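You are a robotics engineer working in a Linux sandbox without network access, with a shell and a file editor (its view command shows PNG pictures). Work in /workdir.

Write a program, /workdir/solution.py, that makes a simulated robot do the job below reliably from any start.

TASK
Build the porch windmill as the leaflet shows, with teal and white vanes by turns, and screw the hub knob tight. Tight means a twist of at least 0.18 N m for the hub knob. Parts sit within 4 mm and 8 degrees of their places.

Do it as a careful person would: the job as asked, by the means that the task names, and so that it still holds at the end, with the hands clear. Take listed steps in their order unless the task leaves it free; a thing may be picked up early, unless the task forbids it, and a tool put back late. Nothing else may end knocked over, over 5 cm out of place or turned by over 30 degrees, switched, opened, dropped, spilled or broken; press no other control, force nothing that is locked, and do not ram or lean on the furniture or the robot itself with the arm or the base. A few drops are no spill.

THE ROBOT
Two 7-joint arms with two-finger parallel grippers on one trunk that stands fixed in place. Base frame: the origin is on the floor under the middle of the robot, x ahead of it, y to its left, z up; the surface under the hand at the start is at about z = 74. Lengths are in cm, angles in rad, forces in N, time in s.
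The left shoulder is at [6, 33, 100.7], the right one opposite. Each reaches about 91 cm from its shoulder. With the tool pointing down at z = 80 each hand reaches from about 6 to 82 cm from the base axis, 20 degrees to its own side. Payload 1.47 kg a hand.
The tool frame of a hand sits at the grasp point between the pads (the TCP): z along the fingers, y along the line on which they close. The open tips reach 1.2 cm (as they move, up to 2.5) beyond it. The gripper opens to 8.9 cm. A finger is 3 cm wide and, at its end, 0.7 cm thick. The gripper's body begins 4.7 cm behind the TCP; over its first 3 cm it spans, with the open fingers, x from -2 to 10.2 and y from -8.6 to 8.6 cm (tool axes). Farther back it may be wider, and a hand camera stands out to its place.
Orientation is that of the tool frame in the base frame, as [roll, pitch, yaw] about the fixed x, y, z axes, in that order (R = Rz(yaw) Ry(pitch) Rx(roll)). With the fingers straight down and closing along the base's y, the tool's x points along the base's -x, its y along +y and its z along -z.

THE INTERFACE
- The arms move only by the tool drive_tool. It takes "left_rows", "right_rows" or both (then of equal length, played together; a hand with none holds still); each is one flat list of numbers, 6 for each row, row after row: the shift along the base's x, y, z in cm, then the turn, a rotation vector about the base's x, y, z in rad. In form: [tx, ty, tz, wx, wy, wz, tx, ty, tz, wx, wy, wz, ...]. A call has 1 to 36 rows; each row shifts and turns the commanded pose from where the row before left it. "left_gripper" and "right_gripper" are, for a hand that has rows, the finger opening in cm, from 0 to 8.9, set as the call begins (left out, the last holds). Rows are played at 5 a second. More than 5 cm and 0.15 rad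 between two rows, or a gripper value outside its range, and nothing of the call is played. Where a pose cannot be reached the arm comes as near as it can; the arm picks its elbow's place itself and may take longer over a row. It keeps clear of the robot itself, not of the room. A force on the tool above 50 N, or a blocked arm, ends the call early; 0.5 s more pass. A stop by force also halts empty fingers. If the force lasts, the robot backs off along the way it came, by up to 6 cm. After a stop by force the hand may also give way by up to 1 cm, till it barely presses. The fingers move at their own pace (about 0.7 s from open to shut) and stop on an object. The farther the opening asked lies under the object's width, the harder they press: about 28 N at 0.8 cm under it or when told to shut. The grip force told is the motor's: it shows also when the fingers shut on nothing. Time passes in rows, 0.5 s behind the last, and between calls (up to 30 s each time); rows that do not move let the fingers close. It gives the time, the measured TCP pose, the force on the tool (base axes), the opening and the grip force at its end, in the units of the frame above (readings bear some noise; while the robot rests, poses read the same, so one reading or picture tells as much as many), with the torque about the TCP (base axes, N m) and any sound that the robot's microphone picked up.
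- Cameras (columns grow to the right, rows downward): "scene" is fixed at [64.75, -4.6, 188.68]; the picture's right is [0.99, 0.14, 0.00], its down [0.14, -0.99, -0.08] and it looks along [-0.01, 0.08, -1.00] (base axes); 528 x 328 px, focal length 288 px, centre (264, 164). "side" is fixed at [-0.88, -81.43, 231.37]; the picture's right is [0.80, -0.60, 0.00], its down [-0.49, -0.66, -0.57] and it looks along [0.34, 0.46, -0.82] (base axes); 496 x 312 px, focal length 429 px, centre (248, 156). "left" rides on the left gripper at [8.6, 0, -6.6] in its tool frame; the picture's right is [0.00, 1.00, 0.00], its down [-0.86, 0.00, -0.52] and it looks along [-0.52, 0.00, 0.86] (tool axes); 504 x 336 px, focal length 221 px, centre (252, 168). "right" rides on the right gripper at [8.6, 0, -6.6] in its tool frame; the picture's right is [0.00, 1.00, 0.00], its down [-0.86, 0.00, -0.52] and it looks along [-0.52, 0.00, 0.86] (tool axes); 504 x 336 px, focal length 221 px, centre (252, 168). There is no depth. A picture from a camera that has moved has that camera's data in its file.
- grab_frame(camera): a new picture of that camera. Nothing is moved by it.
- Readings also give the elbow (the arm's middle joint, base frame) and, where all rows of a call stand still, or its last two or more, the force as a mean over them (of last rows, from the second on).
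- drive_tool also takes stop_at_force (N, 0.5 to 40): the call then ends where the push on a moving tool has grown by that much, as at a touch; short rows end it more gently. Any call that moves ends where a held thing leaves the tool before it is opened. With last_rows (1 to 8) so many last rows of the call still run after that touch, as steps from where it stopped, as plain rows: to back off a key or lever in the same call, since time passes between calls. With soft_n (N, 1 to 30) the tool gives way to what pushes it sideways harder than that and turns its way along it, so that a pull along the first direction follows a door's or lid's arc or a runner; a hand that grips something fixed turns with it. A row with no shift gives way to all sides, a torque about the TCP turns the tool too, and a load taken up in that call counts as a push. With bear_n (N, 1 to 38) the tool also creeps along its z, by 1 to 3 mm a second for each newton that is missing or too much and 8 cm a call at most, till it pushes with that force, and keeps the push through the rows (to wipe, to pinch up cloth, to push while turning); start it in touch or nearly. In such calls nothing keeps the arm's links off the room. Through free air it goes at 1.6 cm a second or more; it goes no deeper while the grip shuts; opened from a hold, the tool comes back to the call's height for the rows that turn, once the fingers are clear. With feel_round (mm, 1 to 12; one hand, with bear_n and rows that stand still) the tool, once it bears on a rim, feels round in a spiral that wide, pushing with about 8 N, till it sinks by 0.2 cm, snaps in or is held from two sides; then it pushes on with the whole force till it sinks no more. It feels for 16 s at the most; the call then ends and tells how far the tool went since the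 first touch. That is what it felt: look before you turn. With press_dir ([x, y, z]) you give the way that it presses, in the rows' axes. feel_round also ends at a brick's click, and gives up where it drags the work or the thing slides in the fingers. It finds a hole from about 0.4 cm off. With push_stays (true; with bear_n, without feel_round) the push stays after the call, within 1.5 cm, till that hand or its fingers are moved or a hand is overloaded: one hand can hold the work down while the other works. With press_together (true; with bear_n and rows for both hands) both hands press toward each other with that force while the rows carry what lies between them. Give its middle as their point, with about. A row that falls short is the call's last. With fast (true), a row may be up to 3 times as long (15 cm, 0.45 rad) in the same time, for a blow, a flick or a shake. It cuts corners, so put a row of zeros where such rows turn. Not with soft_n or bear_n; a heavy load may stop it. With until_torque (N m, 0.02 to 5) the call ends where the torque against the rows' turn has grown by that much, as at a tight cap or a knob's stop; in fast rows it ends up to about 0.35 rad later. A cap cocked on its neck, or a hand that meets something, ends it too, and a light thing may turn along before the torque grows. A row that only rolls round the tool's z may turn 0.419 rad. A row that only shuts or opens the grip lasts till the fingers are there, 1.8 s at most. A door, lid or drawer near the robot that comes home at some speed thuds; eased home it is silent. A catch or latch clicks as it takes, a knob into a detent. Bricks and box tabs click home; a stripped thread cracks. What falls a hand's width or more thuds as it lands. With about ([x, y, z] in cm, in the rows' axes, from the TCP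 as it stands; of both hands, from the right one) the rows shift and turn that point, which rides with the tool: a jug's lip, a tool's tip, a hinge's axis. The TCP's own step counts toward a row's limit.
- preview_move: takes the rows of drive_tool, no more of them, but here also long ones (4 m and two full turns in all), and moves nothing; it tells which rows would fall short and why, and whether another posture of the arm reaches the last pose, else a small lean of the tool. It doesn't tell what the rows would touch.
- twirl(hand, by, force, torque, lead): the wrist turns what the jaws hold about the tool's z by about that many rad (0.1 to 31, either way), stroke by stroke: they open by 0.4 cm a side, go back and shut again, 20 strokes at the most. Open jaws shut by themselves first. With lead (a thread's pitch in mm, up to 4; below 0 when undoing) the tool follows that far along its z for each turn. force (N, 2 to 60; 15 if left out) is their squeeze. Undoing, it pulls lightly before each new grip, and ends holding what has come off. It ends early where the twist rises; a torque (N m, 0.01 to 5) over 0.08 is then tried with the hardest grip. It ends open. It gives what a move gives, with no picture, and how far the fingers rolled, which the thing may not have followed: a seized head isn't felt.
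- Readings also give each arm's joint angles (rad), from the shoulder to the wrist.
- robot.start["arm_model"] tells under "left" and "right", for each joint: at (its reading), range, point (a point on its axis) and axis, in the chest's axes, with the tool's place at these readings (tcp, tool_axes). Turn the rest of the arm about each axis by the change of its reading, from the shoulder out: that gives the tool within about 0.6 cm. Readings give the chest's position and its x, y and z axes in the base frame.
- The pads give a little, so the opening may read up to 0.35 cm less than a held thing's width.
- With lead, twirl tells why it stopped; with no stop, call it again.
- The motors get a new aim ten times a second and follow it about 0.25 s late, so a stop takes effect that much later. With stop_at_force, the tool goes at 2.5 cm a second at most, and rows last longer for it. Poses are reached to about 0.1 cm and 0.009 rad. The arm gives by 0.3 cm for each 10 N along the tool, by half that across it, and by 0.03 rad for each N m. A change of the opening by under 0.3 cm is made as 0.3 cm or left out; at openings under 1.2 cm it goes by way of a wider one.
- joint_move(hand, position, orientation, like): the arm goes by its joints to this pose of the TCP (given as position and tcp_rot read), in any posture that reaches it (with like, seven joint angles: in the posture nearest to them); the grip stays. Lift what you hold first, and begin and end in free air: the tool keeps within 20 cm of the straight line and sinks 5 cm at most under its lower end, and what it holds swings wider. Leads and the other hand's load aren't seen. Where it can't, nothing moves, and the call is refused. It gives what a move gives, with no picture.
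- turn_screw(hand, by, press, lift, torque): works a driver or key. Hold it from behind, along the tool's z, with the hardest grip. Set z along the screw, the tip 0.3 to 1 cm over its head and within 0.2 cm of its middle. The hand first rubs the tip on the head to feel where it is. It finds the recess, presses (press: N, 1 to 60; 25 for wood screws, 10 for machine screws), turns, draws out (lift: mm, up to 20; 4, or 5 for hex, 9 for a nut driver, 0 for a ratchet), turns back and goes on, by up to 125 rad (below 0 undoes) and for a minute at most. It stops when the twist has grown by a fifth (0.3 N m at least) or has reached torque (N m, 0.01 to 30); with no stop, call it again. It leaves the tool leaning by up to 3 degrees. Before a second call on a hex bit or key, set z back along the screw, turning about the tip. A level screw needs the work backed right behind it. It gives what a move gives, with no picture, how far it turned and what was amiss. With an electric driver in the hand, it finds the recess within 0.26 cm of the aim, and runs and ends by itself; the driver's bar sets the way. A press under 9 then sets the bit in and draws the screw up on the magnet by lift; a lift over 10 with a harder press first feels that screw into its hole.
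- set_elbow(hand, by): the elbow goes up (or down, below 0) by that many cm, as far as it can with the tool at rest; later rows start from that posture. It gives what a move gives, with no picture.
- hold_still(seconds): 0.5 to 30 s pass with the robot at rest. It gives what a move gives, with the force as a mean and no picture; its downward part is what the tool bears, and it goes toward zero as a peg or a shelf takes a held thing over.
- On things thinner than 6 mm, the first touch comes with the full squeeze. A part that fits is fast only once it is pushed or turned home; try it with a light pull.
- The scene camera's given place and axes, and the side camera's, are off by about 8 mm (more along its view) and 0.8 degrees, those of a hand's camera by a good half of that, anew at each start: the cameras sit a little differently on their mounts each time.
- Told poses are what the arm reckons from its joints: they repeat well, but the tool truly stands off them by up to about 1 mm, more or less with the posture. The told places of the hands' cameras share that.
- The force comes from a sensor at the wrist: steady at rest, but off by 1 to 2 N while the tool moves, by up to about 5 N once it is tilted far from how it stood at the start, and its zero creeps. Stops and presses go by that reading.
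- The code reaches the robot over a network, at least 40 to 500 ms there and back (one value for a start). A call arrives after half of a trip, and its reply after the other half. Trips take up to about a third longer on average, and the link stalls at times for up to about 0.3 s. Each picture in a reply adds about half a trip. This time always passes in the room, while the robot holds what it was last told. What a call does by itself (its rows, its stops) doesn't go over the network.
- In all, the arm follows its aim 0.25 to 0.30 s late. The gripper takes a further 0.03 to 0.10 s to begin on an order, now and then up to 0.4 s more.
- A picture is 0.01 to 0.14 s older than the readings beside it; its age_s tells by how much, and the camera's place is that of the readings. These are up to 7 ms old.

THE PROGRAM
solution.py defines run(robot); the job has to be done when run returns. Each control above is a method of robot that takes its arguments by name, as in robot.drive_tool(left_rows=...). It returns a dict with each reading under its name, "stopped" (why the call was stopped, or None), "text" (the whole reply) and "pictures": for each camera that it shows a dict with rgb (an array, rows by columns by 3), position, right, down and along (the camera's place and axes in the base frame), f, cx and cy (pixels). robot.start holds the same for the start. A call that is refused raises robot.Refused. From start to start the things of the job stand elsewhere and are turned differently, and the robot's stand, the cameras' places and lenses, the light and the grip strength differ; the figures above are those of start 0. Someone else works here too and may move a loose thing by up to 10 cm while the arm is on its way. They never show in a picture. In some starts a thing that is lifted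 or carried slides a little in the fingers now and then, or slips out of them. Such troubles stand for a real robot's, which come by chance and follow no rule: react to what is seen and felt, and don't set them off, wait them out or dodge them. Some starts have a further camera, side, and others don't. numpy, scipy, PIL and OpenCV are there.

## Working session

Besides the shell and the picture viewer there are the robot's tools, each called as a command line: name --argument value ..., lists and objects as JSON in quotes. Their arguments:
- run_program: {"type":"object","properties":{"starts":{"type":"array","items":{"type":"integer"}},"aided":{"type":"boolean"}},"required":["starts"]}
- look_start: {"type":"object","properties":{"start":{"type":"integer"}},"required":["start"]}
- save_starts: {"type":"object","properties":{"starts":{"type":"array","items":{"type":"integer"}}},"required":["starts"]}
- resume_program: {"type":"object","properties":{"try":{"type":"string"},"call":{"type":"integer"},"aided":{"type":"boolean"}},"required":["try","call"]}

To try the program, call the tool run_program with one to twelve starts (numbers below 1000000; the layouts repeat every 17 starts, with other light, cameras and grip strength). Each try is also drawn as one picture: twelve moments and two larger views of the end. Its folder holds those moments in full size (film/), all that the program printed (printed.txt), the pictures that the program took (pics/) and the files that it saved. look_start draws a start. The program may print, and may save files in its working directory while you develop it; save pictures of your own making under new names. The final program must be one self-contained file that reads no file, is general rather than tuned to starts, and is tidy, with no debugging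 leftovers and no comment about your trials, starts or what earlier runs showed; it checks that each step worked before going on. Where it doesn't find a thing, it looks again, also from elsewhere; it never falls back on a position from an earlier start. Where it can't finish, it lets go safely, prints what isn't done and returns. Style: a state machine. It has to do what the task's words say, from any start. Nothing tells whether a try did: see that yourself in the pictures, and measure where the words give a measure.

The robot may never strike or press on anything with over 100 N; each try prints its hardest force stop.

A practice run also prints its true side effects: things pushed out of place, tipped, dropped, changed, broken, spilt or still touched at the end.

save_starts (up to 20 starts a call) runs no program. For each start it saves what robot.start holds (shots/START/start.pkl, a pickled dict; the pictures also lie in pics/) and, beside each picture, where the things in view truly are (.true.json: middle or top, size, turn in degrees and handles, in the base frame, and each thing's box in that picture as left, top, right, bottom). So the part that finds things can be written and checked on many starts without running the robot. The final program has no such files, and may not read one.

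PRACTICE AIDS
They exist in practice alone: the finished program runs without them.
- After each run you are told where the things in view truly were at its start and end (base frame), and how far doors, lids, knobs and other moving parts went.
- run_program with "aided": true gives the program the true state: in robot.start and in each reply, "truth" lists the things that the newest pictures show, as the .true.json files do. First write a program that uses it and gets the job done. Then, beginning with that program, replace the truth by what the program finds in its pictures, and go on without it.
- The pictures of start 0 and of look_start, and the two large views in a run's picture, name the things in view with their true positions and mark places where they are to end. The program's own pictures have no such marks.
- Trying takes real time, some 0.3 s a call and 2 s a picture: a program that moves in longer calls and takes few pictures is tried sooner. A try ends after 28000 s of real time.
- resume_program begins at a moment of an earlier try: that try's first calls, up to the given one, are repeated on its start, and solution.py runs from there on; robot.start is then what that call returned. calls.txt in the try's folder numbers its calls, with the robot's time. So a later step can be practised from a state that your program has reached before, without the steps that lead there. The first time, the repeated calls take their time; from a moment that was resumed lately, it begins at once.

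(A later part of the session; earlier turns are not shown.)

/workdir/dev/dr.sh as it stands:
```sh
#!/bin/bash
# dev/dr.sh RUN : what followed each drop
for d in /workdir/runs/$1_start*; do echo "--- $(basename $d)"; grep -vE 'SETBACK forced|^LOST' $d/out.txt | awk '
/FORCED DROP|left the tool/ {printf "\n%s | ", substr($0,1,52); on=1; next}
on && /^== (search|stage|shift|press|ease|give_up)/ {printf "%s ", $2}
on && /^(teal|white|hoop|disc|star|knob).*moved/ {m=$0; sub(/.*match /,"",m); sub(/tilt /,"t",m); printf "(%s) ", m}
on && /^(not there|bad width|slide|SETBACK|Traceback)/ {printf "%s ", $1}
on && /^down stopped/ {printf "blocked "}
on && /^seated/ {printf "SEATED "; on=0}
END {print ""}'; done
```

run_program --starts '[60,63,65,61]' --aided true

```text
start 60: the program ran to its end; ended at 1248 s after 741 calls; force stops 0; side effects: none; picture: runs/026_start60/film.png
truly, at the start (base frame, cm): windmill back middle [62.2, 8.1, 78.7], turned -90.0 degrees; windmill vane middle [54.3, 28.2, 76.3], turned 0.0 degrees; windmill vane middle [70.3, 28.1, 76.3], turned 0.0 degrees; windmill vane middle [54.3, 37.9, 76.3], turned 0.0 degrees; windmill vane middle [70.3, 37.8, 76.3], turned 0.0 degrees; windmill vane middle [54.3, 47.6, 76.3], turned 0.0 degrees; windmill vane middle [78.9, 51.7, 76.3], turned -58.0 degrees; windmill vane middle [50.9, -15.8, 76.3], turned 13.0 degrees; windmill vane middle [48.4, -35.1, 76.3], turned -87.0 degrees; spoked hoop middle [68.4, -16.9, 76.1], turned -90.0 degrees; hub disc middle [76.1, -36.3, 75.3], turned 72.0 degrees; barn star middle [65.9, -31.7, 75.3], turned -90.0 degrees; hub knob middle [59.3, -34.4, 76.0], turned 85.0 degrees; project board middle [62.2, 8.1, 74.4], turned -90.0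 degrees
truly, at the end (base frame, cm): windmill back middle [51.3, 3.7, 78.7], turned -90.0 degrees; windmill vane middle [59.4, 3.8, 77.1], turned 2.0 degrees; windmill vane middle [57.0, -2.1, 77.1], turned -46.0 degrees; windmill vane middle [38.6, 15.3, 74.5], turned -61.0 degrees; windmill vane middle [51.2, 11.8, 77.1], turned 91.0 degrees; windmill vane middle [51.1, -4.4, 77.1], turned -92.0 degrees; windmill vane middle [43.2, 3.8, 77.1], turned 179.0 degrees; windmill vane middle [45.5, -2.0, 77.1], turned -136.0 degrees; windmill vane middle [53.5, -13.6, 76.3], turned -23.0 degrees; spoked hoop middle [68.4, -16.9, 76.1], turned -90.0 degrees; hub disc middle [76.1, -36.3, 75.3], turned 72.0 degrees; barn star middle [65.9, -31.7, 75.3], turned -90.0 degrees; hub knob middle [59.3, -34.4, 76.0], turned 85.0 degrees; yellow t-shirt middle [56.7, -52.9, 77.4], its own corners (two of the hem, then the upper outer ends) [[66.4, -49.7, 74.3], [57.1, -49.4, 74.1], [49.8, -45.7, 74.4], [60.1, -62.5, 74.1]], the middle of its top edge [47.2, -57.0, 75.1], 23% lying open
setback: forced
setback: forced
setback: forced
setback: forced
setback: forced
setback: forced
setback: forced
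not fitted: white vane, white vane, hoop, disc, star, knob; the hub knob is not known to be tight

start 63: the program ran to its end; ended at 1624 s after 1078 calls; force stops 0; side effects: none; picture: runs/026_start63/film.png
truly, at the start (base frame, cm): windmill back middle [62.8, 2.1, 78.7], turned -90.0 degrees; windmill vane middle [55.0, 22.2, 76.3], turned 0.0 degrees; windmill vane middle [71.0, 22.1, 76.3], turned 0.0 degrees; windmill vane middle [55.1, 31.9, 76.3], turned 0.0 degrees; windmill vane middle [71.1, 31.8, 76.3], turned 0.0 degrees; windmill vane middle [55.1, 41.6, 76.3], turned 0.0 degrees; windmill vane middle [72.9, 40.6, 76.3], turned 8.0 degrees; windmill vane middle [51.3, -21.6, 76.3], turned 5.0 degrees; windmill vane middle [43.4, -38.7, 76.0], turned -157.0 degrees; spoked hoop middle [68.8, -22.9, 76.1], turned -90.0 degrees; hub disc middle [76.6, -39.9, 75.4], turned 61.0 degrees; barn star middle [67.7, -41.8, 75.3], turned 83.0 degrees; hub knob middle [58.3, -39.8, 76.0], turned 138.0 degrees; project board middle [62.8, 2.1, 74.4], turned -90.0 degrees
truly, at the end (base frame, cm): windmill back middle [62.2, 1.2, 78.7], turned -91.0 degrees; windmill vane middle [70.3, 1.1, 77.1], turned 0.0 degrees; windmill vane middle [68.0, 6.8, 77.1], turned 45.0 degrees; windmill vane middle [56.5, -4.4, 77.1], turned -135.0 degrees; windmill vane middle [54.2, 1.3, 77.1], turned 179.0 degrees; windmill vane middle [62.2, -6.9, 77.1], turned -90.0 degrees; windmill vane middle [62.3, 9.3, 77.1], turned 89.0 degrees; windmill vane middle [67.9, -4.5, 77.1], turned -45.0 degrees; windmill vane middle [56.6, 7.0, 77.1], turned 135.0 degrees; spoked hoop middle [64.7, -7.6, 80.3], turned -95.0 degrees; hub disc middle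 [76.6, -39.9, 75.4], turned 61.0 degrees; barn star middle [67.7, -41.8, 75.3], turned 83.0 degrees; hub knob middle [58.3, -39.8, 76.0], turned 138.0 degrees; yellow t-shirt middle [56.7, -57.9, 77.4], its own corners (two of the hem, then the upper outer ends) [[66.4, -54.7, 74.3], [57.1, -54.4, 74.1], [49.8, -50.7, 74.4], [60.1, -67.4, 74.1]], the middle of its top edge [47.2, -62.0, 75.1], 23% lying open
setback: forced
setback: forced
setback: forced
setback: forced
setback: forced
setback: forced
setback: the right hand did not get to its goal: joint_move was refused: it found no way there; nothing moved
setback: forced
setback: forced
setback: forced
not fitted: hoop, disc, star, knob; the hub knob is not known to be tight

start 65: the program ran to its end; ended at 652 s after 450 calls; force stops 0; side effects: none; picture: runs/026_start65/film.png
truly, at the start (base frame, cm): windmill back middle [66.6, 6.8, 78.7], turned -90.0 degrees; windmill vane middle [58.7, 26.8, 76.3], turned 0.0 degrees; windmill vane middle [74.7, 26.7, 76.3], turned 0.0 degrees; windmill vane middle [58.7, 36.5, 76.3], turned 0.0 degrees; windmill vane middle [77.7, 35.6, 76.3], turned -10.0 degrees; windmill vane middle [58.7, 46.2, 76.3], turned 0.0 degrees; windmill vane middle [78.5, 48.7, 76.3], turned -9.0 degrees; windmill vane middle [54.5, -14.7, 76.3], turned -90.0 degrees; windmill vane middle [49.6, -28.1, 76.3], turned -20.0 degrees; spoked hoop middle [72.7, -18.3, 76.1], turned -90.0 degrees; hub disc middle [79.8, -34.0, 75.4], turned 104.0 degrees; barn star middle [70.2, -33.0, 75.3], turned -90.0 degrees; hub knob middle [64.5, -36.1, 76.0], turned 23.0 degrees; project board middle [66.6, 6.8, 74.4], turned -90.0 degrees
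truly, at the end (base frame, cm): windmill back middle [66.3, 6.6, 78.7], turned -90.0 degrees; windmill vane middle [66.1, -1.5, 77.1], turned -93.0 degrees; windmill vane middle [74.6, 26.8, 76.3], turned -1.0 degrees; windmill vane middle [71.4, 14.8, 77.1], turned -78.0 degrees; windmill vane middle [58.2, 6.7, 77.1], turned 179.0 degrees; windmill vane middle [74.4, 6.9, 77.1], turned 4.0 degrees; windmill vane middle [66.3, 14.7, 77.1], turned 90.0 degrees; windmill vane middle [60.6, 0.9, 77.1], turned -135.0 degrees; windmill vane middle [42.0, 14.6, 75.4], turned -149.0 degrees; spoked hoop middle [72.7, -18.3, 76.1], turned -90.0 degrees; hub disc middle [79.8, -34.0, 75.4], turned 104.0 degrees; barn star middle [70.2, -33.0, 75.3], turned -90.0 degrees; hub knob middle [64.5, -36.1, 76.0], turned 23.0 degrees; yellow t-shirt middle [61.7, -52.9, 77.4], its own corners (two of the hem, then the upper outer ends) [[71.4, -49.7, 74.3], [62.1, -49.4, 74.1], [54.8, -45.7, 74.4], [65.1, -62.5, 74.1]], the middle of its top edge [52.2, -57.0, 75.1], 23% lying open
setback: forced
setback: forced
setback: forced
setback: forced
setback: forced
setback: forced
not fitted: white vane, white vane, white vane, hoop, disc, star, knob; the hub knob is not known to be tight

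start 61: the program ran to its end; ended at 612 s after 412 calls; force stops 0; side effects: none; picture: runs/026_start61/film.png
truly, at the start (base frame, cm): windmill back middle [63.2, 12.0, 78.7], turned -90.0 degrees; windmill vane middle [55.3, 32.0, 76.3], turned 0.0 degrees; windmill vane middle [71.3, 31.9, 76.3], turned 0.0 degrees; windmill vane middle [55.4, 41.7, 76.3], turned 0.0 degrees; windmill vane middle [71.4, 41.6, 76.3], turned 0.0 degrees; windmill vane middle [55.4, 51.4, 76.3], turned 0.0 degrees; windmill vane middle [76.4, 56.8, 75.4], turned -177.0 degrees; windmill vane middle [51.1, -9.5, 76.3], turned -90.0 degrees; windmill vane middle [46.6, -29.0, 76.3], turned -64.0 degrees; spoked hoop middle [69.3, -13.1, 76.1], turned -90.0 degrees; hub disc middle [76.1, -33.0, 75.2], turned 45.0 degrees; barn star middle [66.7, -27.9, 75.3], turned -90.0 degrees; hub knob middle [60.3, -30.8, 76.0], turned -55.0 degrees; project board middle [63.2, 12.0, 74.4], turned -90.0 degrees
truly, at the end (base frame, cm): windmill back middle [63.2, 11.9, 78.7], turned -90.0 degrees; windmill vane middle [71.3, 11.9, 77.1], turned 0.0 degrees; windmill vane middle [71.3, 31.9, 76.3], turned 0.0 degrees; windmill vane middle [68.9, 6.3, 77.1], turned -44.0 degrees; windmill vane middle [63.2, 3.9, 77.1], turned -90.0 degrees; windmill vane middle [55.2, 12.0, 77.1], turned 180.0 degrees; windmill vane middle [63.3, 20.0, 77.1], turned 89.0 degrees; windmill vane middle [51.1, -9.5, 76.3], turned -90.0 degrees; windmill vane middle [57.2, 3.3, 77.1], turned -142.0 degrees; spoked hoop middle [69.3, -13.1, 76.1], turned -90.0 degrees; hub disc middle [76.1, -33.0, 75.2], turned 45.0 degrees; barn star middle [66.7, -27.9, 75.3], turned -90.0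 degrees; hub knob middle [60.3, -30.8, 76.0], turned -55.0 degrees; yellow t-shirt middle [56.7, -47.9, 77.4], its own corners (two of the hem, then the upper outer ends) [[66.4, -44.7, 74.3], [57.1, -44.4, 74.1], [49.8, -40.7, 74.4], [60.1, -57.5, 74.1]], the middle of its top edge [47.2, -52.0, 75.1], 23% lying open
setback: forced
setback: forced
setback: forced
setback: forced
setback: forced
setback: forced
not fitted: white vane, white vane, white vane, hoop, disc, star, knob; the hub knob is not known to be tight
```

```bash
cd /workdir && dev/dr.sh 026
```

```text
--- 026_start60

FORCED DROP teal vane r 16.0 z 12.3 call 54 | (0.88 t0.18) SEATED 
FORCED DROP teal vane r 14.4 z 12.3 call 109 | (0.92 t0.19) slide SEATED 
FORCED DROP teal vane r 9.0 z 12.4 call 163 | (0.82 t19.69) slide SEATED 
FORCED DROP teal vane r 23.1 z 7.1 call 218 | (0.9 t4.97) SEATED 
FORCED DROP white vane r 5.2 z 12.4 call 277 | (0.8 t32.79) (0.84 t33.11) shift (0.84 t39.31) slide stage stage (0.96 t0.37) SEATED 
FORCED DROP white vane r 2.4 z 12.3 call 395 | (0.8 t155.27) (0.79 t155.08) shift (0.94 t0.43) SEATED 
FORCED DROP white vane r 11.8 z 12.3 call 470 | (0.79 t162.15) stage (0.82 t173.07) stage (0.78 t161.48) slide stage (0.79 t161.98) slide stage (0.77 t161.59) slide stage (0.78 t161.84) stage (0.78 t161.8) stage (0.76 t164.55) stage (0.78 t161.9) stage (0.8 t162.01) stage give_up 
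--- 026_start61

FORCED DROP teal vane r 5.2 z 12.4 call 54 | (0.85 t0.79) SEATED 
FORCED DROP teal vane r 7.1 z 12.4 call 108 | (0.87 t55.45) stage (0.86 t0.27) SEATED 
FORCED DROP teal vane r 5.1 z 12.3 call 186 | (0.78 t15.98) SEATED 
FORCED DROP teal vane r 21.8 z 8.4 call 245 | (0.91 t0.22) SEATED 
FORCED DROP white vane r 17.1 z 12.4 call 300 | (0.94 t0.59) SEATED 
FORCED DROP white vane r 5.1 z 12.3 call 355 | (0.85 t1.18) (0.84 t2.23) (0.85 t0.46) (0.85 t1.27) (0.85 t0.96) (0.84 t2.46) (0.84 t0.72) (0.84 t1.31) (0.84 t1.99) (0.85 t1.53) give_up 
--- 026_start63

   !! 76.4 drive_tool ['stopped in row 6 (left hand) | 
FORCED DROP teal vane r 28.0 z 7.4 call 53 | (0.73 t41.61) slide SEATED 
FORCED DROP teal vane r 13.7 z 12.3 call 108 | shift (0.82 t0.48) SEATED 
FORCED DROP teal vane r 13.1 z 12.3 call 172 | (0.85 t0.48) SEATED 
FORCED DROP teal vane r 21.1 z 8.5 call 228 | (0.81 t163.5) stage (0.84 t162.42) stage (0.73 t162.33) stage (0.76 t163.25) stage (0.78 t162.59) stage (0.75 t162.26) stage (0.74 t162.55) stage (0.63 t38.98) SEATED 
FORCED DROP white vane r 7.5 z 12.4 call 466 | (0.89 t42.56) stage stage stage (0.96 t0.16) SEATED 
FORCED DROP white vane r 17.4 z 12.3 call 562 | (0.79 t39.6) SEATED 
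FORCED DROP white vane r 21.2 z 10.2 call 630 | (0.78 t39.36) SEATED 
FORCED DROP white vane r 4.3 z 12.3 call 696 | (0.86 t40.06) slide SEATED 
FORCED DROP hoop r 4.5 z 13.2 call 764 | search search search search give_up 
--- 026_start65

FORCED DROP teal vane r 11.5 z 12.4 call 54 | (0.92 t0.22) SEATED 
FORCED DROP teal vane r 5.1 z 12.3 call 108 | (0.92 t0.31) SEATED 
FORCED DROP teal vane r 18.6 z 10.8 call 165 | (0.78 t36.88) SEATED 
FORCED DROP teal vane r 9.6 z 12.3 call 245 | (0.86 t16.01) slide SEATED 
FORCED DROP white vane r 5.1 z 12.3 call 303 | (0.83 t37.66) stage stage (0.96 t0.2) SEATED 
FORCED DROP white vane r 3.2 z 12.3 call 395 | (0.81 t39.61) (0.78 t39.63) (0.77 t39.61) (0.83 t39.99) (0.82 t39.8) (0.83 t39.9) (0.81 t39.75) (0.81 t39.56) (0.83 t40.0) (0.83 t39.9) give_up 
```

```bash
cd /workdir && ls && ls dev && wc -l dev/*.py && cat dev/mk.sh
```

```text
__pycache__
dev
pics
runs
shots
solution.py
start0
tmp
a_base.py
b_shape.py
c_view.py
col.py
d_kin.py
dr.sh
e_hand.py
ed.py
env.py
f_find.py
g_table.py
h_plan.py
i_job.py
kin0.py
lg.sh
m1.py
m2.py
m3.py
meas.py
mk.sh
mock.py
old_shape.py
p1.py
p2.py
p3.py
p4.py
probe_lib.py
s1.py
t1.py
t2.py
t3.py
t4.py
t5.py
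t6.py
t_a.py
t_b.py
t_c4.py
t_cal.py
t_cal2.py
t_fin.py
t_find.py
t_find2.py
t_hold.py
t_kin.py
t_lay.py
t_plan.py
t_see.py
t_sink.py
vw.py
x1.py
x2.py
x3.py
x4.py
x5.py
x6.py
x7.py
x8.py
x9.py
x_dev.py
x_drop.py
x_lib.py
    73 dev/a_base.py
   188 dev/b_shape.py
   257 dev/c_view.py
    41 dev/col.py
    87 dev/d_kin.py
   158 dev/e_hand.py
     4 dev/ed.py
    38 dev/env.py
   223 dev/f_find.py
   163 dev/g_table.py
   243 dev/h_plan.py
   532 dev/i_job.py
    26 dev/kin0.py
    14 dev/m1.py
    25 dev/m2.py
    21 dev/m3.py
   131 dev/meas.py
    21 dev/mock.py
    81 dev/old_shape.py
    25 dev/p1.py
    28 dev/p2.py
    23 dev/p3.py
    12 dev/p4.py
    61 dev/probe_lib.py
     3 dev/s1.py
     6 dev/t1.py
    53 dev/t2.py
     9 dev/t3.py
    47 dev/t4.py
    10 dev/t5.py
    13 dev/t6.py
    11 dev/t_a.py
    10 dev/t_b.py
    14 dev/t_c4.py
    20 dev/t_cal.py
    10 dev/t_cal2.py
    18 dev/t_fin.py
    20 dev/t_find.py
    21 dev/t_find2.py
    15 dev/t_hold.py
    11 dev/t_kin.py
    10 dev/t_lay.py
    10 dev/t_plan.py
     5 dev/t_see.py
    10 dev/t_sink.py
    12 dev/vw.py
    39 dev/x1.py
    41 dev/x2.py
    27 dev/x3.py
    13 dev/x4.py
    16 dev/x5.py
    19 dev/x6.py
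    15 dev/x7.py
    17 dev/x8.py
    16 dev/x9.py
    49 dev/x_dev.py
    20 dev/x_drop.py
    35 dev/x_lib.py
  3120 total
#!/bin/bash
# dev/mk.sh x_dev : development build;  dev/mk.sh : final build (lines ending in "# dev" stripped)
cd /workdir
if [ $# -eq 0 ]; then cat dev/[a-k]_*.py | grep -v '# dev$' > solution.py; else cat dev/[a-k]_*.py > solution.py; fi
for f in "$@"; do cat dev/$f.py >> solution.py; done
python3 -m py_compile solution.py && wc -l solution.py
```

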